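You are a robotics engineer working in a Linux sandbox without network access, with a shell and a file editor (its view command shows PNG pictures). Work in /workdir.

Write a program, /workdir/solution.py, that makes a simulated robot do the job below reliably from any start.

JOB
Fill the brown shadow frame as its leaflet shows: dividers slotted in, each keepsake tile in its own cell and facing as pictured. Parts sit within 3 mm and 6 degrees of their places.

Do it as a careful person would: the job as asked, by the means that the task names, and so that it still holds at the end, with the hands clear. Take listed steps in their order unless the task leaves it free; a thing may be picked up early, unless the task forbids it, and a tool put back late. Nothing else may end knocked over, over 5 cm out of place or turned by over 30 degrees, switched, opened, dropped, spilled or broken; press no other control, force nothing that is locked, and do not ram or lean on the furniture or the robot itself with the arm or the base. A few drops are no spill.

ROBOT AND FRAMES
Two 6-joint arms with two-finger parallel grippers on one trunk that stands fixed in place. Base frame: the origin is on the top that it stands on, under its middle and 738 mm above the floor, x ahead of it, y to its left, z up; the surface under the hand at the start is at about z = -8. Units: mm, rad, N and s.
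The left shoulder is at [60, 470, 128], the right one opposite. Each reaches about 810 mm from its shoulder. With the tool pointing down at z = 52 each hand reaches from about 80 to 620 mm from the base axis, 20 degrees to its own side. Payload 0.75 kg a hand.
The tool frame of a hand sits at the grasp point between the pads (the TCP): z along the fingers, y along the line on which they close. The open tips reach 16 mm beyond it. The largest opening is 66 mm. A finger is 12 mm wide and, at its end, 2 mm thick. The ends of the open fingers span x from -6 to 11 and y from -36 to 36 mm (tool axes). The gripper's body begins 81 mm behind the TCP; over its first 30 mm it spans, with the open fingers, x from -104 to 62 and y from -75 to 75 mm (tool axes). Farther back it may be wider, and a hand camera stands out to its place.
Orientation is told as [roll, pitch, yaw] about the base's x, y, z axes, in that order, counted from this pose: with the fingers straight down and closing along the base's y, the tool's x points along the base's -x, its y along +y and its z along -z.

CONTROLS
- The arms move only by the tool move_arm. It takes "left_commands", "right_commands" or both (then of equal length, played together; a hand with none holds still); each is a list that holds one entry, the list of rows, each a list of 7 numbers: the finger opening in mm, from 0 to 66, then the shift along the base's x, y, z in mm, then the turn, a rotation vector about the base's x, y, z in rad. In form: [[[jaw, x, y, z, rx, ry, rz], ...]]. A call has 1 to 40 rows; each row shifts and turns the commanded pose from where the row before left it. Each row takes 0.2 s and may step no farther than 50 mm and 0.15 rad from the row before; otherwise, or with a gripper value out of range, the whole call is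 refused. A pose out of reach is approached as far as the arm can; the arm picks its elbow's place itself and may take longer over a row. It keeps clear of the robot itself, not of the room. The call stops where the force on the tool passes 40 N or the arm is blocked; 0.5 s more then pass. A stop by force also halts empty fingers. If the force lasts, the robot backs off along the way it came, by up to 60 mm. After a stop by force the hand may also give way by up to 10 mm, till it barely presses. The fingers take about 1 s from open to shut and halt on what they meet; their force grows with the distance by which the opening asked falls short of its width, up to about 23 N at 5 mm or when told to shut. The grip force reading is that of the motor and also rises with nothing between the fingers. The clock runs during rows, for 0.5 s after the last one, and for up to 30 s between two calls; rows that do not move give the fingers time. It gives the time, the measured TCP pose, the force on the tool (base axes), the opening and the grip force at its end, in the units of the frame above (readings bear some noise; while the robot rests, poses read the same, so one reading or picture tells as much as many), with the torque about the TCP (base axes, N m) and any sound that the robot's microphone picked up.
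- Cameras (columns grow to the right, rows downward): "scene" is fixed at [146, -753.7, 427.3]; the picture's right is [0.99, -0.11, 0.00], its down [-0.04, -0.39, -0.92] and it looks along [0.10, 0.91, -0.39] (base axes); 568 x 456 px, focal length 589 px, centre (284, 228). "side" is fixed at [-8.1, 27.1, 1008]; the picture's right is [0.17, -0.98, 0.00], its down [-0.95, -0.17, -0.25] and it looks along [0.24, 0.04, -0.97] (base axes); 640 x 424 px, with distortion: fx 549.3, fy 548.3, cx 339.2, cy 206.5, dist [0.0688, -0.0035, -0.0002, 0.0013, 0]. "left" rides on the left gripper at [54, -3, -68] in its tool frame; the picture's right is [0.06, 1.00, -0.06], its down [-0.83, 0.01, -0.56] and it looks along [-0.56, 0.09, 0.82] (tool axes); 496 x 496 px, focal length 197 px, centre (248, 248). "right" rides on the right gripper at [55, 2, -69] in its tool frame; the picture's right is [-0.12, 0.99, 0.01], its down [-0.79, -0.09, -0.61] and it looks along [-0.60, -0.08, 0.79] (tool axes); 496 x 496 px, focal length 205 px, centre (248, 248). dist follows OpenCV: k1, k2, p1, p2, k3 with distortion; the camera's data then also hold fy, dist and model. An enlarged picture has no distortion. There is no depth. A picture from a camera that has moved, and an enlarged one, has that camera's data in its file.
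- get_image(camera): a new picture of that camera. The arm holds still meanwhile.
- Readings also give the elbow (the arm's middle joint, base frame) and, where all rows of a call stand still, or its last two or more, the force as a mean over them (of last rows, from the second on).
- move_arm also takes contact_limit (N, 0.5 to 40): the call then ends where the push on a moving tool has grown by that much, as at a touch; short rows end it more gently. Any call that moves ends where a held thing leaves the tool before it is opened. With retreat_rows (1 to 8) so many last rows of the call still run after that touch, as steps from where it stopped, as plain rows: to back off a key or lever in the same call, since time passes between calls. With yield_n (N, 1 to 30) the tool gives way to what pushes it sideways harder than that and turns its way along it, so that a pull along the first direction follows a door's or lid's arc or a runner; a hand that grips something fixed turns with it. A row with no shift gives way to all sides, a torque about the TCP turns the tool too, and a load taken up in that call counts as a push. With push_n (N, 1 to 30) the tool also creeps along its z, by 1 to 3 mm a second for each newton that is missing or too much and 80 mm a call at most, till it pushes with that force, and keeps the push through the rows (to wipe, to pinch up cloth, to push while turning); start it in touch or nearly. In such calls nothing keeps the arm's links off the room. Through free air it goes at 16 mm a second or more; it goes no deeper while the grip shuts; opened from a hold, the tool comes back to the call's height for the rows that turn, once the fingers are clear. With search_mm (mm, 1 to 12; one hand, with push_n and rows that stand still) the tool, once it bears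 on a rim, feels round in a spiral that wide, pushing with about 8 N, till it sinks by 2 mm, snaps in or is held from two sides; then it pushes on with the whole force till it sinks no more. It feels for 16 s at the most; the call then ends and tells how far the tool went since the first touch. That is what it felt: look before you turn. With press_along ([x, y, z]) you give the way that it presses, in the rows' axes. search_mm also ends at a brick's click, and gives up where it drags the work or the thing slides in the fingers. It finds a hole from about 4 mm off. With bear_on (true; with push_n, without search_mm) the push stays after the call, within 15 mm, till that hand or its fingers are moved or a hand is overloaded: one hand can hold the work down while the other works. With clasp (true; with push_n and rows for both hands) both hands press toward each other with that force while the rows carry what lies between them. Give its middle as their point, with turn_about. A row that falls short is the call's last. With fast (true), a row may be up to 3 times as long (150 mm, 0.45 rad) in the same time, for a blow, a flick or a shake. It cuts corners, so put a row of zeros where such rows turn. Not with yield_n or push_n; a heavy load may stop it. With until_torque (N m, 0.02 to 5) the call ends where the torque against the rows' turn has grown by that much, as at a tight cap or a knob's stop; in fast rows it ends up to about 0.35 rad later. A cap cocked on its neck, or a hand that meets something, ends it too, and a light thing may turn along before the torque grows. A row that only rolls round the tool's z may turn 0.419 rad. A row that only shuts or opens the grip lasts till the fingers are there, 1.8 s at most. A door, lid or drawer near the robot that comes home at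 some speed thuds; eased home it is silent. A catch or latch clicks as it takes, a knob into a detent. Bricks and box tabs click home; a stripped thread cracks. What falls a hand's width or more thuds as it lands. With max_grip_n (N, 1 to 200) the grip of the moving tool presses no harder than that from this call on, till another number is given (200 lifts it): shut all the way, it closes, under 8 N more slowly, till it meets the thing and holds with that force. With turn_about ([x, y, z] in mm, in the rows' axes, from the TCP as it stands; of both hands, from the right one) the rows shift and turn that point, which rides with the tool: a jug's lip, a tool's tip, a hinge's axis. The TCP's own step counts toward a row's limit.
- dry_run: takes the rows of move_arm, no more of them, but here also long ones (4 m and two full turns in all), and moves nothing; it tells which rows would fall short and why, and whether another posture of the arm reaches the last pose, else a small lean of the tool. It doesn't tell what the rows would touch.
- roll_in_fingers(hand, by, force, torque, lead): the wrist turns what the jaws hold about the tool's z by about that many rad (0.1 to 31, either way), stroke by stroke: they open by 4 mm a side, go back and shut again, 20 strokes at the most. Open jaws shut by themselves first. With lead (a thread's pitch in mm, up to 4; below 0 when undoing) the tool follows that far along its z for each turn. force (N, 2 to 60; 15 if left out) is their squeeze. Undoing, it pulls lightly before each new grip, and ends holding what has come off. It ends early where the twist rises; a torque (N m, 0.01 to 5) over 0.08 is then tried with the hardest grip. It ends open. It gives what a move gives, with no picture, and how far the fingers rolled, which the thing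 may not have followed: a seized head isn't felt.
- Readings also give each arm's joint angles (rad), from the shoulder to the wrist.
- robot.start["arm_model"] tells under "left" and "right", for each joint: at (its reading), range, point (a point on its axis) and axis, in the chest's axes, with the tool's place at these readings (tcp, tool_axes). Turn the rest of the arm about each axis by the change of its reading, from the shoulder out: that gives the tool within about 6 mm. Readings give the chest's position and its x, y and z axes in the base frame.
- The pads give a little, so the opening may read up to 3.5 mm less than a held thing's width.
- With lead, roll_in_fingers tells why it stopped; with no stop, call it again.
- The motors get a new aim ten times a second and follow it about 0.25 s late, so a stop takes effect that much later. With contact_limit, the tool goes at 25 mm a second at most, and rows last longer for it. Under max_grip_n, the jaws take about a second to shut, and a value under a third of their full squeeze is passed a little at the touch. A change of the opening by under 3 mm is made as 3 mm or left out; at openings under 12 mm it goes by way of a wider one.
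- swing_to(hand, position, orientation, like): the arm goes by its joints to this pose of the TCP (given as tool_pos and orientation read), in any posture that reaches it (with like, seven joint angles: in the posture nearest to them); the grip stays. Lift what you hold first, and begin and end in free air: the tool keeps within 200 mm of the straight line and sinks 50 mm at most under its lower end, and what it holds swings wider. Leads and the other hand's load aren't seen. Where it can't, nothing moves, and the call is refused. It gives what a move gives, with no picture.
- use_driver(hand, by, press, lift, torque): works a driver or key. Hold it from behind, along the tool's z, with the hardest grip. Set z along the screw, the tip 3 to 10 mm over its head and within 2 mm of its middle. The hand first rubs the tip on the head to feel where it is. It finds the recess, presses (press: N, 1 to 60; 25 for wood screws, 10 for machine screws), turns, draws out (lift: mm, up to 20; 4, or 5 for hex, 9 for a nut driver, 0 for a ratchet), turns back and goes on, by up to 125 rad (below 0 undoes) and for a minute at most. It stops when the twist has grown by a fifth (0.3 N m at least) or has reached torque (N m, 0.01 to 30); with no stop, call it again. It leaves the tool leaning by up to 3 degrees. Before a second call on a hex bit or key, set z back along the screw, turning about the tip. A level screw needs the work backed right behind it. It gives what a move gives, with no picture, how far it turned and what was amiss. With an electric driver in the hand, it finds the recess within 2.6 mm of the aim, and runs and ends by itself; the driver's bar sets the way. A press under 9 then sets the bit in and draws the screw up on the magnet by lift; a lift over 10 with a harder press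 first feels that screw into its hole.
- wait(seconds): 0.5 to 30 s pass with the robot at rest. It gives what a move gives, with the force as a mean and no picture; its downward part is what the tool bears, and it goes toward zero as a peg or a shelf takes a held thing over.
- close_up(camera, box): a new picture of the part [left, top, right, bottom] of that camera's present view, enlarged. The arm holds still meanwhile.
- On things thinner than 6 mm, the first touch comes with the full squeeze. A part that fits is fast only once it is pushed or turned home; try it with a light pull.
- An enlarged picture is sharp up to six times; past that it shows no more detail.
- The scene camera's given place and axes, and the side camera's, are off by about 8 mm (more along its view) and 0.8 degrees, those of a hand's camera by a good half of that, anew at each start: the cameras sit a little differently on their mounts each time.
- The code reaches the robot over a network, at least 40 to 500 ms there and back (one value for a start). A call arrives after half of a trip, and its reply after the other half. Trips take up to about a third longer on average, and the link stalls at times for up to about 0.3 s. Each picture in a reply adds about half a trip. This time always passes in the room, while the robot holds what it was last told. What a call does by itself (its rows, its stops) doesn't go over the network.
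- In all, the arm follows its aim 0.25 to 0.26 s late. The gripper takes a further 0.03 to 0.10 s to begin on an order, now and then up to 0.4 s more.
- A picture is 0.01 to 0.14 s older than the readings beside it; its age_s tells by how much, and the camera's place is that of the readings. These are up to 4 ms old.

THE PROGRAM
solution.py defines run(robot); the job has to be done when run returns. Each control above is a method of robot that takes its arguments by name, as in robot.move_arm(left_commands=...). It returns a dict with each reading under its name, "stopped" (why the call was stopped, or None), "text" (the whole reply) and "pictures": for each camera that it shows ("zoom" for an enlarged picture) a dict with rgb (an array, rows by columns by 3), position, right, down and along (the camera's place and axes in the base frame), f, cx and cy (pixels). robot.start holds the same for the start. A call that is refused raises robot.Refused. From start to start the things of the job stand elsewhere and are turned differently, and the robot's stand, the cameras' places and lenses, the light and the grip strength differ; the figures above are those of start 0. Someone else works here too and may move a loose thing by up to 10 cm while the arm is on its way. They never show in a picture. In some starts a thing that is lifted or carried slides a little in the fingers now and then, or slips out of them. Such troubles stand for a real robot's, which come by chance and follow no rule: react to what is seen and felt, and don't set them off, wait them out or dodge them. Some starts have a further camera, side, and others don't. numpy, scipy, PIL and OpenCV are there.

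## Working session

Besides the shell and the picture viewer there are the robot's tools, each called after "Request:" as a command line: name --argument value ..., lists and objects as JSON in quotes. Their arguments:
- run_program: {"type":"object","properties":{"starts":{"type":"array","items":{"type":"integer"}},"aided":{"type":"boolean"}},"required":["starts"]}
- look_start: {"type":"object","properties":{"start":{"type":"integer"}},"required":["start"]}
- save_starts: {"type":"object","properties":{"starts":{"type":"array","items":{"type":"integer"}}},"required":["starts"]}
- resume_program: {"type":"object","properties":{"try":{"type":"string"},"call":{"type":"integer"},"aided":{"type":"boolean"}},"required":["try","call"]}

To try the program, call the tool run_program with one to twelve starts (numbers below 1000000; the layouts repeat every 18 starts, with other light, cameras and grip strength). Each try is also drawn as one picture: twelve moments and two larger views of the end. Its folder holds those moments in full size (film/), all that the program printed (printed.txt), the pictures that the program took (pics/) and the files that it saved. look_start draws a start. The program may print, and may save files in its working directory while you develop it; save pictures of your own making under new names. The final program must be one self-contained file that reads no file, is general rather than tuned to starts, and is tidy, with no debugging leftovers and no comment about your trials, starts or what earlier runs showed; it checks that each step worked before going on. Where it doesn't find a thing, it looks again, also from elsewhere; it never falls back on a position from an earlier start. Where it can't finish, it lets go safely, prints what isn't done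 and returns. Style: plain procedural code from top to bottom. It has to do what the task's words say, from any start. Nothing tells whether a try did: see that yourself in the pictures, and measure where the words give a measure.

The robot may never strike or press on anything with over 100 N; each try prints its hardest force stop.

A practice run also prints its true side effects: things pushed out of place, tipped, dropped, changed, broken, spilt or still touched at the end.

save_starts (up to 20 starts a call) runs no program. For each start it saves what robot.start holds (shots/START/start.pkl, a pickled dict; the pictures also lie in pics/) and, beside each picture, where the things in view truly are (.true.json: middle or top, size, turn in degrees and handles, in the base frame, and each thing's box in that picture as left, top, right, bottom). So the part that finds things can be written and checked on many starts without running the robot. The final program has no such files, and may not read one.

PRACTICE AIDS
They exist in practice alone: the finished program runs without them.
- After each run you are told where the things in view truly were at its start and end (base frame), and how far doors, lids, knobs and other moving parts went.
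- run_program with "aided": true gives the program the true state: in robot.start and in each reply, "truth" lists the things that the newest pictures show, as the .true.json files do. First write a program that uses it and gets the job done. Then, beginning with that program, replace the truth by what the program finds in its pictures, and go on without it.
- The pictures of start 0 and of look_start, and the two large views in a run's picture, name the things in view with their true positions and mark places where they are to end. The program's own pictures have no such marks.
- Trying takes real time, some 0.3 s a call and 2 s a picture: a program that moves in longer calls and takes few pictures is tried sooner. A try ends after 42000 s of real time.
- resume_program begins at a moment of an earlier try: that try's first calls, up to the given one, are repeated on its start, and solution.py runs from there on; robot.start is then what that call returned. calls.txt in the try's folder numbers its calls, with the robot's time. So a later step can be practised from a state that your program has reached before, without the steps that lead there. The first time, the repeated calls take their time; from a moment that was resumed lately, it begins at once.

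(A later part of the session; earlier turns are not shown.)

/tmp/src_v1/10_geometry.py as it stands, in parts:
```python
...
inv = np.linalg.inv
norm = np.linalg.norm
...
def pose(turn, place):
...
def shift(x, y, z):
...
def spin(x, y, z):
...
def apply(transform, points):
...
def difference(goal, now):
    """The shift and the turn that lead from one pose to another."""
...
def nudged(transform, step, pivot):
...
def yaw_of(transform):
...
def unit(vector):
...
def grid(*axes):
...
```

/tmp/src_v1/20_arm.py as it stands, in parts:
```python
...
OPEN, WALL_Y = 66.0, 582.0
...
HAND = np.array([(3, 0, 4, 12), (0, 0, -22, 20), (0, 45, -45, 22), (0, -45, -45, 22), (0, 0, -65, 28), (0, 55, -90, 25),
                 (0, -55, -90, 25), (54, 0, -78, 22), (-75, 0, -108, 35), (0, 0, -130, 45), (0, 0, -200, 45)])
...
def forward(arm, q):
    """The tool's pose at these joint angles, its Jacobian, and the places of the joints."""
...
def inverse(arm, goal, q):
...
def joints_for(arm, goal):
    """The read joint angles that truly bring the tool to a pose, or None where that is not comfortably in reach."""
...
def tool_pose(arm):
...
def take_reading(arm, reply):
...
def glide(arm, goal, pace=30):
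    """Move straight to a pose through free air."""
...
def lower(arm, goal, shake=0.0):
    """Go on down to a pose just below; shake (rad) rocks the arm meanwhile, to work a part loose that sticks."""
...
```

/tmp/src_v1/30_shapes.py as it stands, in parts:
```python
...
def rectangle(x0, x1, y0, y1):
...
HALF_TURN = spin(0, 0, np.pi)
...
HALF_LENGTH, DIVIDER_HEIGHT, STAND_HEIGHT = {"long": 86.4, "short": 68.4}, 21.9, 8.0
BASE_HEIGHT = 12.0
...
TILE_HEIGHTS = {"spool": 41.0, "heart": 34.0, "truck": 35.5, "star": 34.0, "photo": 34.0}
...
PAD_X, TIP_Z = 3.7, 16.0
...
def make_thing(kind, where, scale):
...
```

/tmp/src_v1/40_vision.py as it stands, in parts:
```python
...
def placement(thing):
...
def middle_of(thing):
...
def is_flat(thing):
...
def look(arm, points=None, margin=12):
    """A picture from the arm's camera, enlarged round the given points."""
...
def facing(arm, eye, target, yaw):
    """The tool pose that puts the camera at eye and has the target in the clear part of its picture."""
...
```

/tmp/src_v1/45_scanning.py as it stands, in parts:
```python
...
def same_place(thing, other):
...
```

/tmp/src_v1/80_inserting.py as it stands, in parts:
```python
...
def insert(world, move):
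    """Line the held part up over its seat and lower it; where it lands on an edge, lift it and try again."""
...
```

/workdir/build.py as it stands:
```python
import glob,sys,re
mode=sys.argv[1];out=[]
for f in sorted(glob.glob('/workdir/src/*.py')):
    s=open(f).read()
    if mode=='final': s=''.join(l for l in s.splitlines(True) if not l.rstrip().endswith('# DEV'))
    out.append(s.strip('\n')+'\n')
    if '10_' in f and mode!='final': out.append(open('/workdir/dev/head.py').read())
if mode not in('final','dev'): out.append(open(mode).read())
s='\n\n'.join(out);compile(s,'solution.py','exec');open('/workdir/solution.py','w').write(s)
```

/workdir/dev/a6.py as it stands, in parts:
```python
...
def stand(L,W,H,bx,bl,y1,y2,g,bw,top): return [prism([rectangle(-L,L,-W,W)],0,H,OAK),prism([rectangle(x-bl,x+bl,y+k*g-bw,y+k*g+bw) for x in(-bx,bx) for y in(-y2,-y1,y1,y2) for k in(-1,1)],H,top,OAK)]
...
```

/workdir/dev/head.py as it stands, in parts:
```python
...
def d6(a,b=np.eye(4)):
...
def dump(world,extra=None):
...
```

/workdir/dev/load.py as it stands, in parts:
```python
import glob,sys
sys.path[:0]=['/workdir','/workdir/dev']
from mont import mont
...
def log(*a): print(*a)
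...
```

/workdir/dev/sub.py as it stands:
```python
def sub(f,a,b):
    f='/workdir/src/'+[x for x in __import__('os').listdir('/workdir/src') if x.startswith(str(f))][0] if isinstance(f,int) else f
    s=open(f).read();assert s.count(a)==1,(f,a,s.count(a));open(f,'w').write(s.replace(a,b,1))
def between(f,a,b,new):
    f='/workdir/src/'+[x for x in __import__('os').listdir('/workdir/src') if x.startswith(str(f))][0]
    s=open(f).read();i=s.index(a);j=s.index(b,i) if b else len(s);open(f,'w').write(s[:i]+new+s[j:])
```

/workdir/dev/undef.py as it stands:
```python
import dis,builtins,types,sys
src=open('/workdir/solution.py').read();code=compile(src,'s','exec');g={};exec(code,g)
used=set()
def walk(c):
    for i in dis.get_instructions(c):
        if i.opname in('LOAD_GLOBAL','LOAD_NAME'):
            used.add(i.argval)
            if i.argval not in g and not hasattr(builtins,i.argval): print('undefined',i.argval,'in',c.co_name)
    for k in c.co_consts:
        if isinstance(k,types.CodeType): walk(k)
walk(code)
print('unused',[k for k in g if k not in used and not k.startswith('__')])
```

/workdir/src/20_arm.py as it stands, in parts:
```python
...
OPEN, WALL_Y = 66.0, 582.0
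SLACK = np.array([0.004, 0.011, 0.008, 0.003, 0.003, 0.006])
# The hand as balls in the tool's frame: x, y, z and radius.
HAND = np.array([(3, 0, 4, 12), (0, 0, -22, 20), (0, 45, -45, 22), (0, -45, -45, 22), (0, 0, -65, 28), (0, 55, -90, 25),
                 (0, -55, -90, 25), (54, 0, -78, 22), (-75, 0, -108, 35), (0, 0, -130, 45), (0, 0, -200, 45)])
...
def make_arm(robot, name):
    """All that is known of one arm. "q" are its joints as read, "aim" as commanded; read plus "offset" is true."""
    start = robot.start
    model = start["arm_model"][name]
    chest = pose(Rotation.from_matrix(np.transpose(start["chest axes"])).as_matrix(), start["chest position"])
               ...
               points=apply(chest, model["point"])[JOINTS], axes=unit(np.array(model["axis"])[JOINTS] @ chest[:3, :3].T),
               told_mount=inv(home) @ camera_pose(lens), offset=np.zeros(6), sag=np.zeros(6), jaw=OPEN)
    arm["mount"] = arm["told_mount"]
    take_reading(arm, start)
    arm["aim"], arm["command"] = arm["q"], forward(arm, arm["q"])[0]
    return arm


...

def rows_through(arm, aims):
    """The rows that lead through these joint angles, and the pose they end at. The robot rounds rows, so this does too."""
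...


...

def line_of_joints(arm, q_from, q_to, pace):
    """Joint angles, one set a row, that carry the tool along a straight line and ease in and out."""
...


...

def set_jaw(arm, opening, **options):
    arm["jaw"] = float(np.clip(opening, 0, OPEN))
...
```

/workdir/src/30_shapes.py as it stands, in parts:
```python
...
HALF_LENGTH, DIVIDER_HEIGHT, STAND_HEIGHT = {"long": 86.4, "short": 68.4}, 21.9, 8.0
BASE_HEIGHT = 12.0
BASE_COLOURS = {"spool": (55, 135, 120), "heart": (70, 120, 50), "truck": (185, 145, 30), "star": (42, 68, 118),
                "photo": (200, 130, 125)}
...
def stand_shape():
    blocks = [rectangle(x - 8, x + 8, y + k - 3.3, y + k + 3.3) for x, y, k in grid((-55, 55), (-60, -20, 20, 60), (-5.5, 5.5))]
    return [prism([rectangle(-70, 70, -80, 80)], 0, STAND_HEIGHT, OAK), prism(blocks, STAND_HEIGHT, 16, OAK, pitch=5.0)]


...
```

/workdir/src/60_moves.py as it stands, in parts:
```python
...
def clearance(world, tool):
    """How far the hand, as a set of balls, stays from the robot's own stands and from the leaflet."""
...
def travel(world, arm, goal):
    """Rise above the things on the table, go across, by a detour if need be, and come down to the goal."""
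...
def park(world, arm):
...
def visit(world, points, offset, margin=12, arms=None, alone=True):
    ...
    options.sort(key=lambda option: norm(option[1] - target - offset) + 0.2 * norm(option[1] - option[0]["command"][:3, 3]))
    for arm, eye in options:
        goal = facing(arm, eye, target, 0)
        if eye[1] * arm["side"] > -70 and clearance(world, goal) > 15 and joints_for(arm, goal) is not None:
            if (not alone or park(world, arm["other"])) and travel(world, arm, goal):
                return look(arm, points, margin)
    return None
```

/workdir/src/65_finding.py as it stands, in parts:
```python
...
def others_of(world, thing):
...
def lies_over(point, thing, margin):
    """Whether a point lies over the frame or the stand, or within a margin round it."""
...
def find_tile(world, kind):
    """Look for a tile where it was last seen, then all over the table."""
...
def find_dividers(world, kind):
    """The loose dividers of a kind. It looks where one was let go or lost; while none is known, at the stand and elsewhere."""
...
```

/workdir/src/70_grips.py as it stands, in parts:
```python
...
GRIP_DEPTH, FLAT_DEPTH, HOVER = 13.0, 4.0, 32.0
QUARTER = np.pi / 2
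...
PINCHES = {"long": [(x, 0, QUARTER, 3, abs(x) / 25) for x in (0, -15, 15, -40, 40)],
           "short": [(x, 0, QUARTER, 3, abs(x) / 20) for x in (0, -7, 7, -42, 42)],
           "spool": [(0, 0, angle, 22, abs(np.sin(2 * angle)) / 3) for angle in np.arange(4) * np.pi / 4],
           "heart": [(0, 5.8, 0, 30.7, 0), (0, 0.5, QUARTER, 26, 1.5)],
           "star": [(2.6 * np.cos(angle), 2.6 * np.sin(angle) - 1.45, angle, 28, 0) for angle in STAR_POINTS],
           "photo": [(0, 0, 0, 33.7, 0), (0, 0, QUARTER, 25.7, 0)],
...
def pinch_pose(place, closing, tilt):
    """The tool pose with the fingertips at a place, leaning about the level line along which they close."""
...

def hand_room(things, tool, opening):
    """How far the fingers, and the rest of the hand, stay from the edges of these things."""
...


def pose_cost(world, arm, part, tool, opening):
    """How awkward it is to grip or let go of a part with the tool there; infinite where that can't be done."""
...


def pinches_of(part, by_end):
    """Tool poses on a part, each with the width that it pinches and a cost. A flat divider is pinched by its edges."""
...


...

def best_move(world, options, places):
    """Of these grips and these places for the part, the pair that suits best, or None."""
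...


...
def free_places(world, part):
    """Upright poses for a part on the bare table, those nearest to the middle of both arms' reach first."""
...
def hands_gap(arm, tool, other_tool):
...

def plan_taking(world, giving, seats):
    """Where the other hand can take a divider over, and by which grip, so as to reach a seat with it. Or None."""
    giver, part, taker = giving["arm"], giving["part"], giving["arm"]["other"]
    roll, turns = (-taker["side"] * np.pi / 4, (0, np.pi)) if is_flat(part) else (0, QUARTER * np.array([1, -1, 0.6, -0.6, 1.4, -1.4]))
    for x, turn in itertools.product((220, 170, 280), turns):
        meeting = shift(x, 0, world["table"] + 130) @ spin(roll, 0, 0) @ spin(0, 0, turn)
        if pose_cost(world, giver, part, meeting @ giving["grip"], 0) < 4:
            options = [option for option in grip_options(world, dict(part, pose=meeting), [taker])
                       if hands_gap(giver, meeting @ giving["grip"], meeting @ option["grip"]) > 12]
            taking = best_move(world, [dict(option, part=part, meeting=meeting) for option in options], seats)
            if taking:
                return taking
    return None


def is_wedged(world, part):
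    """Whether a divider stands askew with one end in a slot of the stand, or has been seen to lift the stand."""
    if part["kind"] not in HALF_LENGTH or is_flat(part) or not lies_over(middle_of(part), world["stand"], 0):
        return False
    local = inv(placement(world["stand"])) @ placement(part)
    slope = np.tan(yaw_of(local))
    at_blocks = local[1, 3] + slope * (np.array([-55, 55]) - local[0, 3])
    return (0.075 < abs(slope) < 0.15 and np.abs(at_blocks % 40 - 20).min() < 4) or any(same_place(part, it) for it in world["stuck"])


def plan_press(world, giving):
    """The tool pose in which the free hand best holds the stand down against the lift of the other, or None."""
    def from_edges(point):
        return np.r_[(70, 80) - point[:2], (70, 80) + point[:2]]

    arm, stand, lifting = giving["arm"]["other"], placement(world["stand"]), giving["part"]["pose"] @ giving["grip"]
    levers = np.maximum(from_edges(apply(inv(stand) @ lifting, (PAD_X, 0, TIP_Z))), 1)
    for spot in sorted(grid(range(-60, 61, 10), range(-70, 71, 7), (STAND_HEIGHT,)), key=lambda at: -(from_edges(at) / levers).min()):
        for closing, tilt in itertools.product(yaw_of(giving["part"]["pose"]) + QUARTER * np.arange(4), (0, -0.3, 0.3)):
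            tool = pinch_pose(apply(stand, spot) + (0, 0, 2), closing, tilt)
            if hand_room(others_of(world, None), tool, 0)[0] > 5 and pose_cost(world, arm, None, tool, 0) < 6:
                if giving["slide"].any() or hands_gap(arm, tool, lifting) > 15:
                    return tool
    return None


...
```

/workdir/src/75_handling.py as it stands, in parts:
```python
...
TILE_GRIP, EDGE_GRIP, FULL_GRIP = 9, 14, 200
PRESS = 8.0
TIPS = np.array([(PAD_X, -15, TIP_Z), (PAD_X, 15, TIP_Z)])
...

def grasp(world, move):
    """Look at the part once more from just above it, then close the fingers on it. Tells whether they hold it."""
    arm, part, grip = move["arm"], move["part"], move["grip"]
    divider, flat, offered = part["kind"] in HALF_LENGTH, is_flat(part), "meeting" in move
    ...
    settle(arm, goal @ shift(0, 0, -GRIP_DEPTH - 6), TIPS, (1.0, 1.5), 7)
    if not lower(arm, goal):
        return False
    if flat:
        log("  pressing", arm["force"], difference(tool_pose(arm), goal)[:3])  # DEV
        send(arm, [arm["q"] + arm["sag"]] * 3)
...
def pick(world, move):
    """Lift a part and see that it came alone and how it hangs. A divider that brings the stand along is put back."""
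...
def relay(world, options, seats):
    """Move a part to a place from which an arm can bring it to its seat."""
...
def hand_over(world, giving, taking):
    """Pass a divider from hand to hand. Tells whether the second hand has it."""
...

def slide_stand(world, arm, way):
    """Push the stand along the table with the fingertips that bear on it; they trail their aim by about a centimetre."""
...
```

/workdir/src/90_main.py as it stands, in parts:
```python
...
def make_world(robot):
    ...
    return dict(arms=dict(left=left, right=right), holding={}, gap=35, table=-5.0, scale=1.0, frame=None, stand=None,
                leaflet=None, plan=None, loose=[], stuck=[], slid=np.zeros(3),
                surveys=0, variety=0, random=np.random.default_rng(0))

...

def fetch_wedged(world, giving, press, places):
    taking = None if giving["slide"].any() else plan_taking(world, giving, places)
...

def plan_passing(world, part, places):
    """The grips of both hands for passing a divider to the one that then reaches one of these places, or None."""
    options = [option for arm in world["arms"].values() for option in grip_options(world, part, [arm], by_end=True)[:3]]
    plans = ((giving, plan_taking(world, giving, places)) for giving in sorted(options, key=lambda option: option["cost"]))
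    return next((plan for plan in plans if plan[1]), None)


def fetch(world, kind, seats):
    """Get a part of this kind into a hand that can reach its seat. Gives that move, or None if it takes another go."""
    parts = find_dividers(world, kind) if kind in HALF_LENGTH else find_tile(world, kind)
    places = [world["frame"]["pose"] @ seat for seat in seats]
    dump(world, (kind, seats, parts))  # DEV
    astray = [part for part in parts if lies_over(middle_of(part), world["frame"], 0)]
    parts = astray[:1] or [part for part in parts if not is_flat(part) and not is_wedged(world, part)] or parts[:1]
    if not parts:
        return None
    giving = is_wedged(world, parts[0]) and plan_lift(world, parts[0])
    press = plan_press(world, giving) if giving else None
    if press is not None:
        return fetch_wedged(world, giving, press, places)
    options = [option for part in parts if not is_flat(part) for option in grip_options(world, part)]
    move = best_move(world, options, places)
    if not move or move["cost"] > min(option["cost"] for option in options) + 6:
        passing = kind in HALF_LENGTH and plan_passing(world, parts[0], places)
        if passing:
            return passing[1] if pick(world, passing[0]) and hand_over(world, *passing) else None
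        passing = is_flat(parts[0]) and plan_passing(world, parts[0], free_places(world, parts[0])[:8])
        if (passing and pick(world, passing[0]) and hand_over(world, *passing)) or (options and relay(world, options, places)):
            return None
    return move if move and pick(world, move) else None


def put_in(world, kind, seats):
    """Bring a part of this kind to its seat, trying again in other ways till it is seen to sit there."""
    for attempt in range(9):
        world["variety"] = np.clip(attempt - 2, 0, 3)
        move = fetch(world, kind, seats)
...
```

```bash
cd /workdir && cp -r src /tmp/src_v2 && cat > /tmp/e.py <<'E'
import sys;sys.path.insert(0,'/workdir/dev')
from sub import *
sub(20,'''offset=np.zeros(6), sag=np.zeros(6), jaw=OPEN)
    arm["mount"] = arm["told_mount"]
    take_reading(arm, start)
    arm["aim"], arm["command"] = arm["q"], forward(arm, arm["q"])[0]
    return arm
''','''offset=np.zeros(6), jaw=OPEN)
    arm["mount"] = arm["told_mount"]
    take_reading(arm, start)
    reset_aim(arm)
    return arm
''')
between(20,'def rows_through','def line_of_joints','''def reset_aim(arm):
    """Count further rows from where the arm now stands, as the robot does after a stop."""
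    arm.update(aim=arm["q"], command=forward(arm, arm["q"])[0], sag=np.zeros(6))


def rows_through(arm, aims):
    """The rows that lead through these joint angles, and the pose they end at. The robot rounds rows, so this does too."""
    rows, command = [], arm["command"]
    for q in aims:
        step = difference(forward(arm, q)[0], command)
        step /= max(1, norm(step[:3]) / 49, norm(step[3:]) / 0.148)
        step = np.r_[step[:3].round(1), step[3:].round(4)]
        rows.append([float(arm["jaw"])] + step.tolist())
        command = nudged(command, step, command[:3, 3])
    return {arm["name"] + "_commands": [rows]}, command


def send(arm, aims, **options):
    """Command a list of joint angles. Tells whether all of them were played."""
    for first in range(0, len(aims), 40):
        part = aims[first:first + 40]
        rows, command = rows_through(arm, part)
        if np.abs(part[-1] - arm["aim"]).max() > 0.15 and "would fall short" in arm["robot"].dry_run(**rows)["text"]:
            log("DRY", arm["robot"].dry_run(**rows)["text"][:300])  # DEV
            reset_aim(arm)
            return False
        reply = arm["robot"].move_arm(**rows, **options)
        for each in (arm, arm["other"]):
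            take_reading(each, reply)
        arm["aim"], arm["command"] = part[-1], command
        if "heard" in reply["text"]: log("HEARD", reply["text"].split("heard")[1][:60])  # DEV
        if reply["stopped"] or "out of reach" in reply["text"]:
            log("STOP", reply["stopped"], [l for l in reply["text"].split("\\n") if "out of reach" in l])  # DEV
            for each in (arm, arm["other"]):
                reset_aim(each)
            return False
    return True


''')
sub(20,'''def set_jaw(''','''def bear_down(arm, goal, point, force):
    """Go to a pose, and lead each joint by as much as it gives when a point of the hand presses down with this force."""
    q = inverse(arm, goal, arm["q"] + arm["offset"]) - arm["offset"]
    load = np.r_[0, 0, -force, np.cross(point - goal[:3, 3], (0, 0, -force))]
    return send(arm, [q + arm["sag"] + load @ forward(arm, q)[1] / STIFFNESS] * 3)


def set_jaw(''')
sub(20,'''0.003, 0.003, 0.006])
''','''0.003, 0.003, 0.006])
STIFFNESS = np.repeat((220e3, 40e3), 3)
''')
sub(60,'''    for arm, eye in options:
        goal = facing(arm, eye, target, 0)
        if eye[1] * arm["side"] > -70 and clearance(world, goal) > 15 and joints_for(arm, goal) is not None:
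            if (not alone or park(world, arm["other"])) and travel(world, arm, goal):
                return look(arm, points, margin)
''','''    goals = ((arm, facing(arm, eye, target, 0)) for arm, eye in options if eye[1] * arm["side"] > -70)
    goals = ((arm, goal) for arm, goal in goals if clearance(world, goal) > 15 and joints_for(arm, goal) is not None)
    for arm, goal in itertools.islice(goals, 20):
        if (not alone or park(world, arm["other"])) and travel(world, arm, goal):
            return look(arm, points, margin)
''')
between(70,'def pinches_of','def best_move','''def pinches_of(part):
    """Tool poses on a part, each with the width that it pinches and a cost. A flat divider is pinched edgewise, at an end."""
    scale, kind = part["scale"], part["kind"]
    level, spots = shift(0, 0, TILE_HEIGHTS.get(kind, DIVIDER_HEIGHT) * scale - GRIP_DEPTH), PINCHES[kind]
    if is_flat(part):
        roll = -QUARTER * np.sign(part["pose"][2, 1])
        level = shift(0, 0, DIVIDER_HEIGHT * scale / 2) @ spin(roll, 0, 0) @ shift(0, 0, -FLAT_DEPTH)
        spots = [(end * (HALF_LENGTH[kind] - x), 0, QUARTER, DIVIDER_HEIGHT, abs(x - 14) / 20) for end in (-1, 1) for x in (8, 14, 26)]
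    return [(level @ pinch_pose((x * scale, y * scale, 0), closing + flip, tilt), width * scale, cost + 4 * abs(tilt))
            for (x, y, closing, width, cost), flip, tilt in itertools.product(spots, (0, np.pi), (0, -0.25, 0.25, -0.5, 0.5))]


def grip_options(world, part, arms=None):
    """The ways in which the arms can grip a part, the easiest first."""
    options = []
    for arm, (grip, width, cost) in itertools.product(arms or world["arms"].values(), pinches_of(part)):
        opening = width + (10 if part["kind"] in HALF_LENGTH else 16)
        cost += world["variety"] * world["random"].random() + pose_cost(world, arm, part, part["pose"] @ grip, opening)
        if np.isfinite(cost):
            options.append(dict(arm=arm, part=part, grip=grip, width=width, opening=opening, cost=cost))
    return sorted(options, key=lambda option: option["cost"])


''')
between(70,'def plan_taking',None,'''def plan_taking(world, giving, seats):
    """Where the other hand can take a flat divider over by its faces, and by which grip, so as to reach a seat. Or None."""
    giver, part, taker = giving["arm"], giving["part"], giving["arm"]["other"]
    for x, turn in itertools.product((220, 170, 280), (0, np.pi)):
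        meeting = shift(x, 0, world["table"] + 130) @ spin(-taker["side"] * np.pi / 4, 0, 0) @ spin(0, 0, turn)
        if pose_cost(world, giver, part, meeting @ giving["grip"], 0) < 4:
            options = [option for option in grip_options(world, dict(part, pose=meeting), [taker])
                       if hands_gap(giver, meeting @ giving["grip"], meeting @ option["grip"]) > 12]
            taking = best_move(world, [dict(option, part=part, meeting=meeting) for option in options], seats)
            if taking:
                return taking
    return None


def jammed_end(world, part):
    """The pose of a divider's end, x pointing out, if that end is jammed askew in a slot of the stand. Or None."""
    if part["kind"] not in HALF_LENGTH or is_flat(part) or not lies_over(middle_of(part), world["stand"], 0):
        return None
    for turn in (np.eye(4), HALF_TURN):
        end = part["pose"] @ turn @ shift(HALF_LENGTH[part["kind"]] * part["scale"], 0, 0)
        local = inv(placement(world["stand"])) @ end
        (x, y), slope = local[:2, 3], np.tan(yaw_of(local))
        in_slot = abs((y + slope * (np.copysign(SLOT_X, x) - x)) % SLOT_PITCH - SLOT_PITCH / 2) < 4
        askew = abs(x) > SLOT_X + 3 and 0.075 < abs(slope) < 0.15
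        if in_slot and (askew or any(same_place(part, other) for other in world["stuck"])):
            return end
    return None


def straddle(anchor, pusher, flip, tilt):
    """The tool pose with a fingertip at each of two points."""
    y = flip * unit(pusher - anchor)
    x = unit(np.cross(y, (0, 0, -1)))
    return pose(np.c_[x, y, np.cross(x, y)], (anchor + pusher) / 2) @ spin(0, tilt, 0) @ shift(-PAD_X, 0, -TIP_Z)


def plan_stroke(world, part):
    """How one fingertip can hold the stand down while the other pushes a jammed end toward its slot's middle. Or None."""
    end, plans = jammed_end(world, part), []
    needed = np.clip(abs(apply(inv(placement(world["stand"])), end[:3, 3])[0]) - SLOT_X + 4, 8, 28)
    for arm, far, aside, flip, tilt in itertools.product(world["arms"].values(), (needed, 0.6 * needed),
                                                         (-20, -16, 16, 20), (-1, 1), (0, -0.2, 0.2)):
        anchor, pushers = apply(end, (-55, aside, 0)), apply(end, np.linspace((5, 0, 9), (-far, 0, 12), int(far / 4) + 2))
        tools, spans = [straddle(anchor, pusher, flip, tilt) for pusher in pushers], norm(pushers - anchor, axis=1)
        cost = (needed - far) / 2 + 4 * abs(tilt) + abs(aside) / 8
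        for k in (0, -1):
            cost += pose_cost(world, arm, part, tools[k] @ shift(0, flip * spans[k] / 2, 0), 0) if np.isfinite(cost) else 0
            cost += max(0, 5 - hand_room(others_of(world, None), tools[k] @ shift(0, -flip * spans[k] / 2, 0), 0)[0]) ** 2
        if np.isfinite(cost) and all(joints_for(arm, tool) is not None for tool in (tools[0] @ shift(0, 0, -HOVER), tools[-1])):
            plans.append(dict(arm=arm, part=part, grip=inv(part["pose"]) @ tools[0], opening=spans[0], cost=cost,
                              anchor=apply(inv(part["pose"]), anchor), steps=list(zip(inv(part["pose"]) @ tools, spans))))
    return min(plans, key=lambda plan: plan["cost"], default=None)
''')
sub(30,'''BASE_HEIGHT = 12.0
''','''SLOT_X, SLOT_PITCH, BASE_HEIGHT = 55.0, 40.0, 12.0
''')
sub(30,'''    blocks = [rectangle(x - 8, x + 8, y + k - 3.3, y + k + 3.3) for x, y, k in grid((-55, 55), (-60, -20, 20, 60), (-5.5, 5.5))]
''','''    blocks = [rectangle(x - 8, x + 8, y + aside - 3.3, y + aside + 3.3)
              for x, y, aside in grid((-SLOT_X, SLOT_X), SLOT_PITCH * np.arange(-1.5, 2), (-5.5, 5.5))]
''')
sub(75,'''def grasp(world, move):
    """Look at the part once more from just above it, then close the fingers on it. Tells whether they hold it."""
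''','''def approach(world, move):
    """Look at the part once more from just above it, then lower the open fingers round it. Tells whether that worked."""
''')
sub(75,'''    if not lower(arm, goal):
        return False
    if flat:
''','''    return lower(arm, goal)


def grasp(world, move):
    """Close the fingers on a part. Tells whether they hold it."""
    if not approach(world, move):
        return False
    arm, part, grip = move["arm"], move["part"], move["grip"]
    divider, flat, goal = part["kind"] in HALF_LENGTH, is_flat(part), part["pose"] @ grip
    if flat:
''')
sub(75,'PRESS = 8.0','PRESS = 27')
between(75,'def slide_stand',None,'''def loosen(world, move):
    """Push a jammed divider along its length with one finger, while the other one holds the stand still."""
    arm, part, force = move["arm"], move["part"], 0
    log("== pick stroke", arm["name"], round(move["cost"], 1), move["anchor"], len(move["steps"]))  # DEV
    if not (park(world, arm["other"]) and approach(world, move)):
        return
    anchor, world["stuck"] = apply(part["pose"], move["anchor"]), []
    for grip, arm["jaw"] in 5 * move["steps"][:1] + move["steps"] + move["steps"][-2:-4:-1]:
        force += np.clip(0.5 * (PRESS - arm["force"][2]), -10, 10)
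        if not bear_down(arm, part["pose"] @ grip, anchor, force):
            break
        log("  stroke", round(force), arm["force"], round(arm["jaw"]), arm["opening"], d6(tool_pose(arm), part["pose"] @ grip))  # DEV
    else:
        for easing in np.linspace(force, -5, 6)[1:]:
            bear_down(arm, part["pose"] @ grip, anchor, easing)
    glide(arm, shift(0, 0, HOVER) @ tool_pose(arm), 8)
''')
between(90,'def fetch_wedged','def put_in','''def plan_passing(world, part, places):
    """The grips of both hands for passing a flat divider to the one that then reaches one of these places, or None."""
    options = [option for arm in world["arms"].values() for option in grip_options(world, part, [arm])[:3]]
    plans = ((giving, plan_taking(world, giving, places)) for giving in sorted(options, key=lambda option: option["cost"]))
    return next((plan for plan in plans if plan[1]), None)


def fetch(world, kind, seats):
    """Get a part of this kind into a hand that can reach its seat. Gives that move, or None if it takes another go."""
    parts = find_dividers(world, kind) if kind in HALF_LENGTH else find_tile(world, kind)
    places = [world["frame"]["pose"] @ seat for seat in seats]
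    dump(world, (kind, seats, parts))  # DEV
    astray = [part for part in parts if lies_over(middle_of(part), world["frame"], 0)]
    parts = astray[:1] or [part for part in parts if not is_flat(part) and jammed_end(world, part) is None] or parts[:1]
    if not parts:
        return None
    stroke = jammed_end(world, parts[0]) is not None and plan_stroke(world, parts[0])
    if stroke:
        loosen(world, stroke)
        return None
    if is_flat(parts[0]):
        direct = plan_passing(world, parts[0], places)
        passing = direct or plan_passing(world, parts[0], free_places(world, parts[0])[:8])
        return passing[1] if passing and pick(world, passing[0]) and hand_over(world, *passing) and direct else None
    options = [option for part in parts for option in grip_options(world, part)]
    move = best_move(world, options, places)
    if options and (not move or move["cost"] > min(option["cost"] for option in options) + 6) and relay(world, options, places):
        return None
    return move if move and pick(world, move) else None


''')
sub(90,''' stuck=[], slid=np.zeros(3),
                surveys=0,''',''' stuck=[], surveys=0,''')
E
python3 /tmp/e.py && python3 build.py dev && python3 dev/undef.py
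cat > dev/c4.py <<'E'
exec(open('/workdir/dev/load.py').read())
import sys
for run in sys.argv[1:]:
    w,(kind,seats,parts)=pickle.load(open(sorted(glob.glob(run+'/worlds/*'))[0],'rb'));w['stuck']=[]
    o=[]
    for p in w['loose']:
        if jammed_end(w,p) is not None:
            t=time.time();s=plan_stroke(w,p);o.append(f"REAL {s and round(s['cost'],1)} {time.time()-t:.0f}s")
    for slot,e,side in grid((-60,-20),(-1,1),(-1,1)):
        st=w['stand']['pose'] if w['stand']['pose'][0,1]>0 else w['stand']['pose']@HALF_TURN
        p=make_thing('long',st@shift(0,(slot+5.5*side)*w['scale'],8*w['scale'])@spin(0,0,-e*side*.1),w['scale'])
        w2=dict(w,loose=[t for t in w['loose'] if t['kind']!='long']+[p]);s=plan_stroke(w2,p)
        o.append(f"{s['arm']['name'][0]}{s['cost']:.0f}/{len(s['steps'])}" if s else '--')
    print(run[5:],w['stand']['pose'][:2,3].round(),*o)
E
ls -d runs/023_* runs/022_start4 runs/021_* | xargs -P 6 -n 1 python3 dev/c4.py
```

```text
unused ['STAT', 'load_view', 'save', 'resume', 'truth', 'run']
023_start6 [101. 275.] -- -- l6/9 l3/9 -- -- l3/9 l3/9
023_start10 [ 72. 267.] l34/9 l34/9 l6/9 l4/9 -- -- l3/9 l3/9
023_start2 [216. 282.] REAL 6.9 6s -- -- l3/9 l3/9 l16/9 l15/9 l4/9 l4/9
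023_start0 [302. 317.] l3/9 l3/9 l3/9 l3/9 l4/9 l4/9 l5/9 l5/9
023_start3 [301. 353.] l3/9 l3/9 l3/9 l3/9 l3/9 l3/9 l4/9 l5/9
023_start5 [330. 327.] REAL 6.8 6s l3/9 l3/9 l3/9 l3/9 l4/9 l3/9 l4/9 l5/9
023_start7 [ 54. 242.] -- -- l3/9 l3/9 -- -- l3/9 l3/9
023_start8 [335. 221.] REAL 35.0 6s REAL 17.4 4s l3/9 l4/9 l3/9 l3/9 l3/9 l3/9 l3/9 l4/9Traceback (most recent call last):
  File "/workdir/dev/c4.py", line 4, in <module>
    w,(kind,seats,parts)=pickle.load(open(sorted(glob.glob(run+'/worlds/*'))[0],'rb'));w['stuck']=[]
                                          ~~~~~~~~~~~~~~~~~~~~~~~~~~~~~~~~~~^^^
IndexError: list index out of range
Traceback (most recent call last):
  File "/workdir/dev/c4.py", line 4, in <module>
    w,(kind,seats,parts)=pickle.load(open(sorted(glob.glob(run+'/worlds/*'))[0],'rb'));w['stuck']=[]
                                          ~~~~~~~~~~~~~~~~~~~~~~~~~~~~~~~~~~^^^
IndexError: list index out of range
Traceback (most recent call last):
  File "/workdir/dev/c4.py", line 4, in <module>
    w,(kind,seats,parts)=pickle.load(open(sorted(glob.glob(run+'/worlds/*'))[0],'rb'));w['stuck']=[]
                                          ~~~~~~~~~~~~~~~~~~~~~~~~~~~~~~~~~~^^^
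IndexError: list index out of range
```

```bash
cd /workdir && cat > dev/c5.py <<'E'
exec(open('/workdir/dev/load.py').read())
for run in ('runs/023_start6','runs/023_start2','runs/023_start7','runs/023_start8'):
    w,(kind,seats,parts)=pickle.load(open(sorted(glob.glob(run+'/worlds/*'))[0],'rb'));w['stuck']=[]
    arm=w['arms']['left']
    slot,e,side=-60,-1,1
    st=w['stand']['pose'] if w['stand']['pose'][0,1]>0 else w['stand']['pose']@HALF_TURN
    ps=[make_thing('long',st@shift(0,(slot+5.5*side)*w['scale'],8*w['scale'])@spin(0,0,-e*side*.1),w['scale'])]
    if '8' in run: ps=parts
    else: w['loose']=[t for t in w['loose'] if t['kind']!='long']+ps
    for p in ps:
      end=jammed_end(w,p);print(run,end[:3,3])
      for aside,flip in grid((-20,-16,16,20) if '8' in run else (-16,16),(-1,1)):
        anchor=apply(end,(-55,aside,0));o=[]
        for pu in apply(end,[(5,0,9),(-28,0,12)]):
            t=straddle(anchor,pu,flip,0);sp=norm(pu-anchor)
            o+=[joints_for(arm,t) if '8' not in run else '',round(clearance(w,t)),round(pose_cost(w,arm,p,t@shift(0,flip*sp/2,0),0),1),round(hand_room(others_of(w,None),t@shift(0,-flip*sp/2,0),0)[0],1)]
        print(' ',aside,flip,*o)
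E
python3 dev/c5.py
```

```text
runs/023_start6 [ 21.13 333.82  -1.62]
  -16.0 -1.0 [ 1.63 -0.28  2.66  0.05  0.9  -0.93] 50 inf 1.1 [ 1.4  -0.11  2.54  0.22  1.03 -1.  ] 74 inf 2.7
  -16.0 1.0 None 43 inf 3.7 [ 1.37 -0.13  2.55  0.21  1.03  2.13] 60 inf 4.8
  16.0 -1.0 [ 1.78 -0.24  2.62 -0.01  0.92 -1.26] 47 inf 1.2 [ 1.77 -0.02  2.42 -0.05  1.12 -1.51] 73 0.2 -0.1
  16.0 1.0 [ 1.74 -0.24  2.62 -0.02  0.92  1.85] 44 inf 1.2 [ 1.74 -0.02  2.43 -0.06  1.12  1.61] 73 0.2 -0.1
runs/023_start2 [141.08 360.26   0.17]
  -16.0 -1.0 [ 0.99 -0.26  2.63 -0.01  0.89 -1.66] 39 inf 0.4 [ 0.95 -0.03  2.44  0.06  1.08 -1.47] 72 0.1 3.5
  -16.0 1.0 [ 0.95 -0.26  2.63 -0.01  0.89  1.44] 40 inf 3.3 [ 0.92 -0.04  2.44  0.05  1.08  1.64] 71 0.2 4.4
  16.0 -1.0 None 38 inf 1.2 [ 1.33 -0.1   2.52 -0.21  1.03 -1.99] 70 0.3 0.8
  16.0 1.0 [ 1.12 -0.28  2.65 -0.07  0.88  1.13] 43 inf 0.3 [ 1.3  -0.09  2.5  -0.22  1.03  1.13] 76 0.1 0.8
runs/023_start7 [ -3.68 335.24   3.16]
  -16.0 -1.0 [ 1.87 -0.24  2.6  -0.03  0.94 -1.09] 56 inf 0.3 [ 1.68 -0.05  2.45  0.12  1.09 -1.09] 88 0.1 3.0
  -16.0 1.0 [ 1.84 -0.25  2.61 -0.04  0.95  2.02] 52 inf 3.3 [ 1.66 -0.06  2.47  0.11  1.09  2.03] 83 0.3 4.5
  16.0 -1.0 [ 2.02 -0.2   2.57 -0.1   0.96 -1.42] 54 inf 1.5 [ 2.05  0.01  2.38 -0.16  1.16 -1.63] 83 0.2 1.1
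  16.0 1.0 [ 1.99 -0.21  2.57 -0.1   0.96  1.69] 52 inf 0.4 [ 2.02  0.01  2.37 -0.17  1.16  1.49] 84 0.1 1.3
runs/023_start8 [294.95 300.38   3.64]
  -20.0 -1.0  105 0.2 -10.4  93 5.0 -9.1
  -20.0 1.0  82 0.1 -8.3  70 8.2 -6.6
  -16.0 -1.0  106 0.3 -9.4  94 4.7 -10.6
  -16.0 1.0  81 0.1 -10.1  67 7.5 -10.1
  16.0 -1.0  123 1.1 3.4  136 1.7 -2.3
  16.0 1.0  99 0.1 0.6  117 0.8 0.5
  20.0 -1.0  126 1.2 0.0  142 1.5 -4.6
  20.0 1.0  102 0.1 3.2  125 0.5 -2.7
runs/023_start8 [255.86 294.7    4.48]
  -20.0 -1.0  140 0.2 3.5  129 0.2 -1.7
  -20.0 1.0  116 0.1 0.6  105 0.2 -3.8
  -16.0 -1.0  141 0.2 0.7  130 0.2 1.2
  -16.0 1.0  116 0.1 3.5  102 0.4 -1.6
  16.0 -1.0  151 0.8 1.2  165 0.7 0.5
  16.0 1.0  135 0.1 0.6  153 0.1 0.5
  20.0 -1.0  145 0.9 1.1  154 0.9 0.5
  20.0 1.0  138 0.1 1.1  162 0.1 0.5
```

```bash
cd /workdir && cat > /tmp/e.py <<'E'
import sys;sys.path.insert(0,'/workdir/dev')
from sub import *
between(70,'def hand_room','def pose_cost','''def hand_room(things, tool, opening, closing=True):
    """How far the fingers, with the room that they close on, and the rest of the hand stay from the edges of these things."""
    edges = np.vstack([apply(inv(tool) @ placement(thing), part["edges"][:, :3]) for thing in things for part in thing["shape"]])
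    x, y, back = edges[:, 0] - PAD_X, np.abs(edges[:, 1]) - opening / 2, TIP_Z - edges[:, 2]
    gaps = [x - 5 - 0.195 * back, -x - 5 - 0.365 * back, y - 1.7 - 0.44 * back, 2 - 3 * back] + [0.1 * back - y] * (not closing)
    return np.max(gaps, axis=0).min(), (norm(edges[::4, None] - HAND[2:, :3], axis=2) - HAND[2:, 3]).min()


''')
between(70,'def jammed_end','def straddle','''def ends_of(world, part):
    """A divider's ends as poses with x pointing out. With each: how far out on the stand it is, and whether in a slot."""
    ends = []
    for turn in (np.eye(4), HALF_TURN):
        end = part["pose"] @ turn @ shift(HALF_LENGTH[part["kind"]] * part["scale"], 0, 0)
        local = inv(placement(world["stand"])) @ end
        x, y = local[:2, 3]
        at_blocks = y + np.tan(yaw_of(local)) * (np.copysign(SLOT_X, x) - x)
        ends.append((end, abs(x), abs(at_blocks % SLOT_PITCH - SLOT_PITCH / 2) < 4))
    return ends


def is_jammed(world, part):
    """Whether a divider runs askew through a slot of the stand, or has been seen to lift the stand."""
    if part["kind"] not in HALF_LENGTH or is_flat(part) or not lies_over(middle_of(part), world["stand"], 0):
        return False
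    _, reaches, in_slot = zip(*ends_of(world, part))
    askew = 0.075 < abs(np.sin(yaw_of(part["pose"]) - yaw_of(world["stand"]["pose"]))) < 0.15
    return (askew and any(in_slot) and min(reaches) > SLOT_X - 8 and reaches[np.argmax(in_slot)] > SLOT_X + 3) or any(
        same_place(part, other) for other in world["stuck"])


''')
between(70,'def plan_stroke',None,'''def plan_stroke(world, part):
    """How one fingertip can hold the stand down while the other pushes an end of a jammed divider inward. Or None."""
    plans = []
    for arm, (end, reach, in_slot), aside, flip, tilt in itertools.product(
            world["arms"].values(), ends_of(world, part), (-20, -17, -14, 14, 17, 20), (-1, 1), (0, -0.15, 0.15)):
        needed = max(reach - SLOT_X + (4 if in_slot else 14), 8)
        far = min(needed, 28)
        anchor, pushers = apply(end, (-55, aside, 0)), apply(end, np.linspace((5, 0, 9), (-far, 0, 12), int(far / 4) + 2))
        steps = [(straddle(anchor, pusher, flip, tilt), norm(pusher - anchor)) for pusher in pushers]
        things = others_of(world, part) + [dict(part, pose=shift(*end[:3, 0] * (-far - 12)) @ part["pose"])]
        cost = needed / 4 + 4 * abs(tilt) + abs(aside) / 8
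        for tool, span in (steps[0], steps[-1]):
            if cost < min((plan["cost"] for plan in plans), default=np.inf):
                cost += pose_cost(world, arm, part, tool, -OPEN) + max(0, 5 - hand_room(things, tool, span, False)[0]) ** 2
        if np.isfinite(cost):
            steps = [(inv(part["pose"]) @ tool, span) for tool, span in steps]
            plans.append(dict(arm=arm, part=part, grip=steps[0][0], opening=steps[0][1], cost=cost, steps=steps,
                              anchor=apply(inv(part["pose"]), anchor)))
    return min(plans, key=lambda plan: plan["cost"], default=None)
''')
sub(90,'jammed_end(world, part) is None]','not is_jammed(world, part)]')
sub(90,'jammed_end(world, parts[0]) is not None and','is_jammed(world, parts[0]) and')
E
python3 /tmp/e.py && sed -i 's/jammed_end(w,p) is not None/is_jammed(w,p)/; s/{s and round(s\[.cost.\],1)}/{s and (round(s["cost"],1),s["anchor"])}/' dev/c4.py && sed -i 's/s\["cost"\],1),s\["anchor"\]/s['"'cost'"'],1),s['"'anchor'"']/' dev/c4.py; ls -d runs/023_* | xargs -P 6 -n 1 python3 dev/c4.py
```

```text
023_start0 [302. 317.] l11/9 l11/9 l11/9 l11/9 l11/9 l11/9 l13/9 l12/9
023_start3 [301. 353.] l11/9 l11/9 l11/9 l11/9 l11/9 l11/9 l13/9 l13/9
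023_start5 [330. 327.] REAL (np.float64(8.3), array([-29.39, -14.  ,  -0.  ])) 4s l11/9 l11/9 l11/9 l11/9 l11/9 l11/9 l13/9 l13/9
023_start10 [ 72. 267.] l14/9 l14/9 l15/9 l16/9 l14/9 l14/9 l11/9 l11/9
023_start6 [101. 275.] l14/9 l16/9 l15/9 l43/9 l14/9 l14/9 l11/9 l12/9
023_start2 [216. 282.] REAL (np.float64(14.3), array([32.83, 20.  ,  0.  ])) 6s l11/9 l11/9 l11/9 l11/9 l14/9 l14/9 l13/9 l28/9
023_start7 [ 54. 242.] l14/9 l14/9 l12/9 l11/9 l14/9 l14/9 l11/9 l11/9
023_start8 [335. 221.] REAL (np.float64(71.1), array([31.02, 20.  ,  0.  ])) 5s REAL (np.float64(13.5), array([-31.02,  20.  ,   0.  ])) 2s l12/9 l14/9 l12/9 l14/9 l12/9 l12/9 l12/9 l13/9
```

```bash
cd /workdir && cat > dev/c5.py <<'E'
exec(open('/workdir/dev/load.py').read())
w,(kind,seats,parts)=pickle.load(open(sorted(glob.glob('runs/023_start8/worlds/*'))[0],'rb'));w['stuck']=[]
arm=w['arms']['left'];p=parts[0]
print([(t['kind'],d6(t['pose'],w['stand']['pose'])) for t in w['loose'] if t['kind'] in HALF_LENGTH])
for end,reach,ins in ends_of(w,p):
  print(reach,ins)
  for aside,flip in grid((-20,-17,-14,14,17,20),(-1,1)):
    anchor=apply(end,(-55,aside,0));o=[]
    things = others_of(w, p) + [dict(p,kind='self', pose=shift(*end[:3, 0] * (-40)) @ p["pose"])]
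    for pu in apply(end,[(5,0,9),(-28,0,12)]):
        t=straddle(anchor,pu,flip,0);sp=norm(pu-anchor)
        o+=[round(pose_cost(w,arm,p,t,-66),1),[(th['kind'],round(float(r),1)) for th in things for r in [hand_room([th],t,sp,False)[0]] if r<5]]
    print(' ',aside,flip,*o)
E
python3 dev/c5.py
```

```text
[('long', array([ 1.4 , 25.49,  7.49, -0.04,  0.24, -5.83])), ('long', array([ 6.79, 64.67,  8.16, -0.11,  0.12, -5.87])), ('short', array([  0.08, -60.03,   6.71,   0.08,   0.09,  -0.02])), ('short', array([4.6 , 3.52, 7.22, 0.38, 0.18, 2.59]))]
87.3562595350389 True
  -20.0 -1.0 0.2 [('short', -4.5)] 0.2 [('short', -5.0)]
  -20.0 1.0 0.1 [('short', -4.5)] 0.2 [('short', -2.2)]
  -17.0 -1.0 0.2 [('short', -4.3), ('self', 3.8)] 1.6 [('short', -5.2)]
  -17.0 1.0 0.1 [('short', -4.3)] 0.3 [('short', -5.2)]
  -14.0 -1.0 0.3 [('short', -4.6), ('self', 0.9)] 4.4 [('short', -5.1), ('self', 4.3)]
  -14.0 1.0 0.1 [('short', -4.6), ('self', 4.1)] 2.0 [('short', -5.1)]
  14.0 -1.0 0.8 [('self', 4.0)] inf [('long', -0.7), ('short', 4.5)]
  14.0 1.0 0.1 [('self', 0.8)] inf [('long', 2.3), ('short', 3.9), ('self', 4.2)]
  17.0 -1.0 0.9 [('long', 2.6)] 5.8 [('long', -2.7), ('short', 4.8)]
  17.0 1.0 0.1 [('self', 3.7)] inf [('long', -0.5), ('short', 4.1)]
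  20.0 -1.0 1.0 [('long', 0.0)] 3.7 [('long', -4.6), ('short', 4.8)]
  20.0 1.0 0.1 [('long', 3.2)] 4.1 [('long', -2.7), ('short', 4.1)]
84.54858407539206 False
  -20.0 -1.0 0.1 [('long', 3.3)] 5.3 [('long', -2.7)]
  -20.0 1.0 0.2 [('long', 0.1)] 4.0 [('long', -4.7)]
  -17.0 -1.0 0.1 [('self', 3.8)] inf [('long', -0.5)]
  -17.0 1.0 0.2 [('long', 2.7)] 6.3 [('long', -2.6)]
  -14.0 -1.0 0.1 [('self', 0.9)] inf [('long', 2.2), ('self', 4.4)]
  -14.0 1.0 0.2 [('self', 4.1)] inf [('long', -0.9)]
  14.0 -1.0 0.1 [('short', -4.7), ('self', 4.2)] 0.9 [('short', -5.1)]
  14.0 1.0 1.2 [('short', -2.1), ('self', 1.0)] inf [('short', -5.1), ('self', 4.4)]
  17.0 -1.0 0.1 [('short', -4.3)] 0.0 [('short', -5.2)]
  17.0 1.0 1.3 [('short', -4.3), ('self', 3.8)] inf [('short', -5.2)]
  20.0 -1.0 0.1 [('short', -4.5)] 0.0 [('short', -4.8)]
  20.0 1.0 1.5 [('short', -4.5)] inf [('short', -4.8)]
```

```bash
cd /workdir && cat > /tmp/e.py <<'E'
import sys;sys.path.insert(0,'/workdir/dev')
from sub import *
sub(70,'''    for arm, (end, reach, in_slot), aside, flip, tilt in itertools.product(
            world["arms"].values(), ends_of(world, part), (-20, -17, -14, 14, 17, 20), (-1, 1), (0, -0.15, 0.15)):
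        needed = max(reach - SLOT_X + (4 if in_slot else 14), 8)
        far = min(needed, 28)
''','''    for arm, (end, reach, in_slot), longest, aside, flip, tilt in itertools.product(
            world["arms"].values(), ends_of(world, part), (26, 15), (-20, -17, -14, 14, 17, 20), (-1, 1), (0, -0.12, 0.12)):
        needed = max(reach - SLOT_X + (4 if in_slot else 14), 8)
        far = needed / np.ceil(needed / longest)
''')
sub(70,'cost = needed / 4 + 4 * abs(tilt)','cost = 4 * needed / far + 4 * abs(tilt)')
between(90,'''    parts = astray[:1] or''','''    if is_flat(parts[0])''','''    jammed = [part for part in parts if is_jammed(world, part)]
    parts = astray[:1] or [part for part in parts if not is_flat(part) and not is_jammed(world, part)] or jammed or parts[:1]
    if not parts:
        return None
    strokes = [stroke for part in jammed if parts is jammed for stroke in plan_strokes(world, part)]
    if strokes:
        loosen(world, min(strokes, key=lambda stroke: stroke["cost"]))
        return None
''')
sub(70,'''def plan_stroke(world, part):
    """How one fingertip can hold the stand down while the other pushes an end of a jammed divider inward. Or None."""''','''def plan_strokes(world, part):
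    """Ways for one fingertip to hold the stand down while the other pushes an end of a jammed divider inward."""''')
sub(70,'''anchor)))
    return min(plans, key=lambda plan: plan["cost"], default=None)''','''anchor)))
    return plans''')
E
python3 /tmp/e.py && sed -i '1a def plan_stroke(w,p): return min(plan_strokes(w,p),key=lambda s:s["cost"],default=None)' dev/c4.py; ls -d runs/023_* | xargs -P 6 -n 1 python3 dev/c4.py; python3 build.py dev; python3 dev/undef.py
```

```text
023_start0 [302. 317.] l10/7 l10/7 l10/6 l10/6 l11/6 l11/6 l11/7 l11/7
023_start5 [330. 327.] REAL (np.float64(6.7), array([-29.39, -14.  ,  -0.  ])) 5s l10/7 l10/7 l10/6 l10/6 l11/6 l11/6 l11/7 l11/7
023_start3 [301. 353.] l10/7 l10/7 l10/6 l10/6 l11/6 l11/6 l11/7 l11/7
023_start10 [ 72. 267.] l11/7 l11/7 l11/7 l12/7 l10/7 l10/7 l10/6 l10/6
023_start2 [216. 282.] REAL (np.float64(12.4), array([-32.83, -14.  ,   0.  ])) 8s l10/7 l11/7 l11/6 l10/6 l13/6 l12/7 l12/6 l13/6
023_start6 [101. 275.] l11/7 l13/7 l26/6 l41/6 l11/7 l12/7 l10/6 l11/6
023_start7 [ 54. 242.] l11/7 l10/7 l11/6 l11/6 l11/7 l10/7 l10/6 l11/6
023_start8 [335. 221.] REAL (np.float64(19.9), array([31.02, 14.  ,  0.  ])) 8s REAL (np.float64(12.3), array([-31.02,  20.  ,   0.  ])) 3s l10/7 l10/6 l10/6 l10/6 l11/7 l11/6 l11/7 l11/6
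unused ['STAT', 'load_view', 'save', 'resume', 'truth', 'run']
```

```bash
cd /workdir && sed -i 's/for attempt in range(9):/for attempt in range(12):/; s/np.clip(attempt - 2, 0, 3)/np.clip(attempt - 3, 0, 3)/' src/90_main.py && python3 build.py dev
```

```text
(no output)
```

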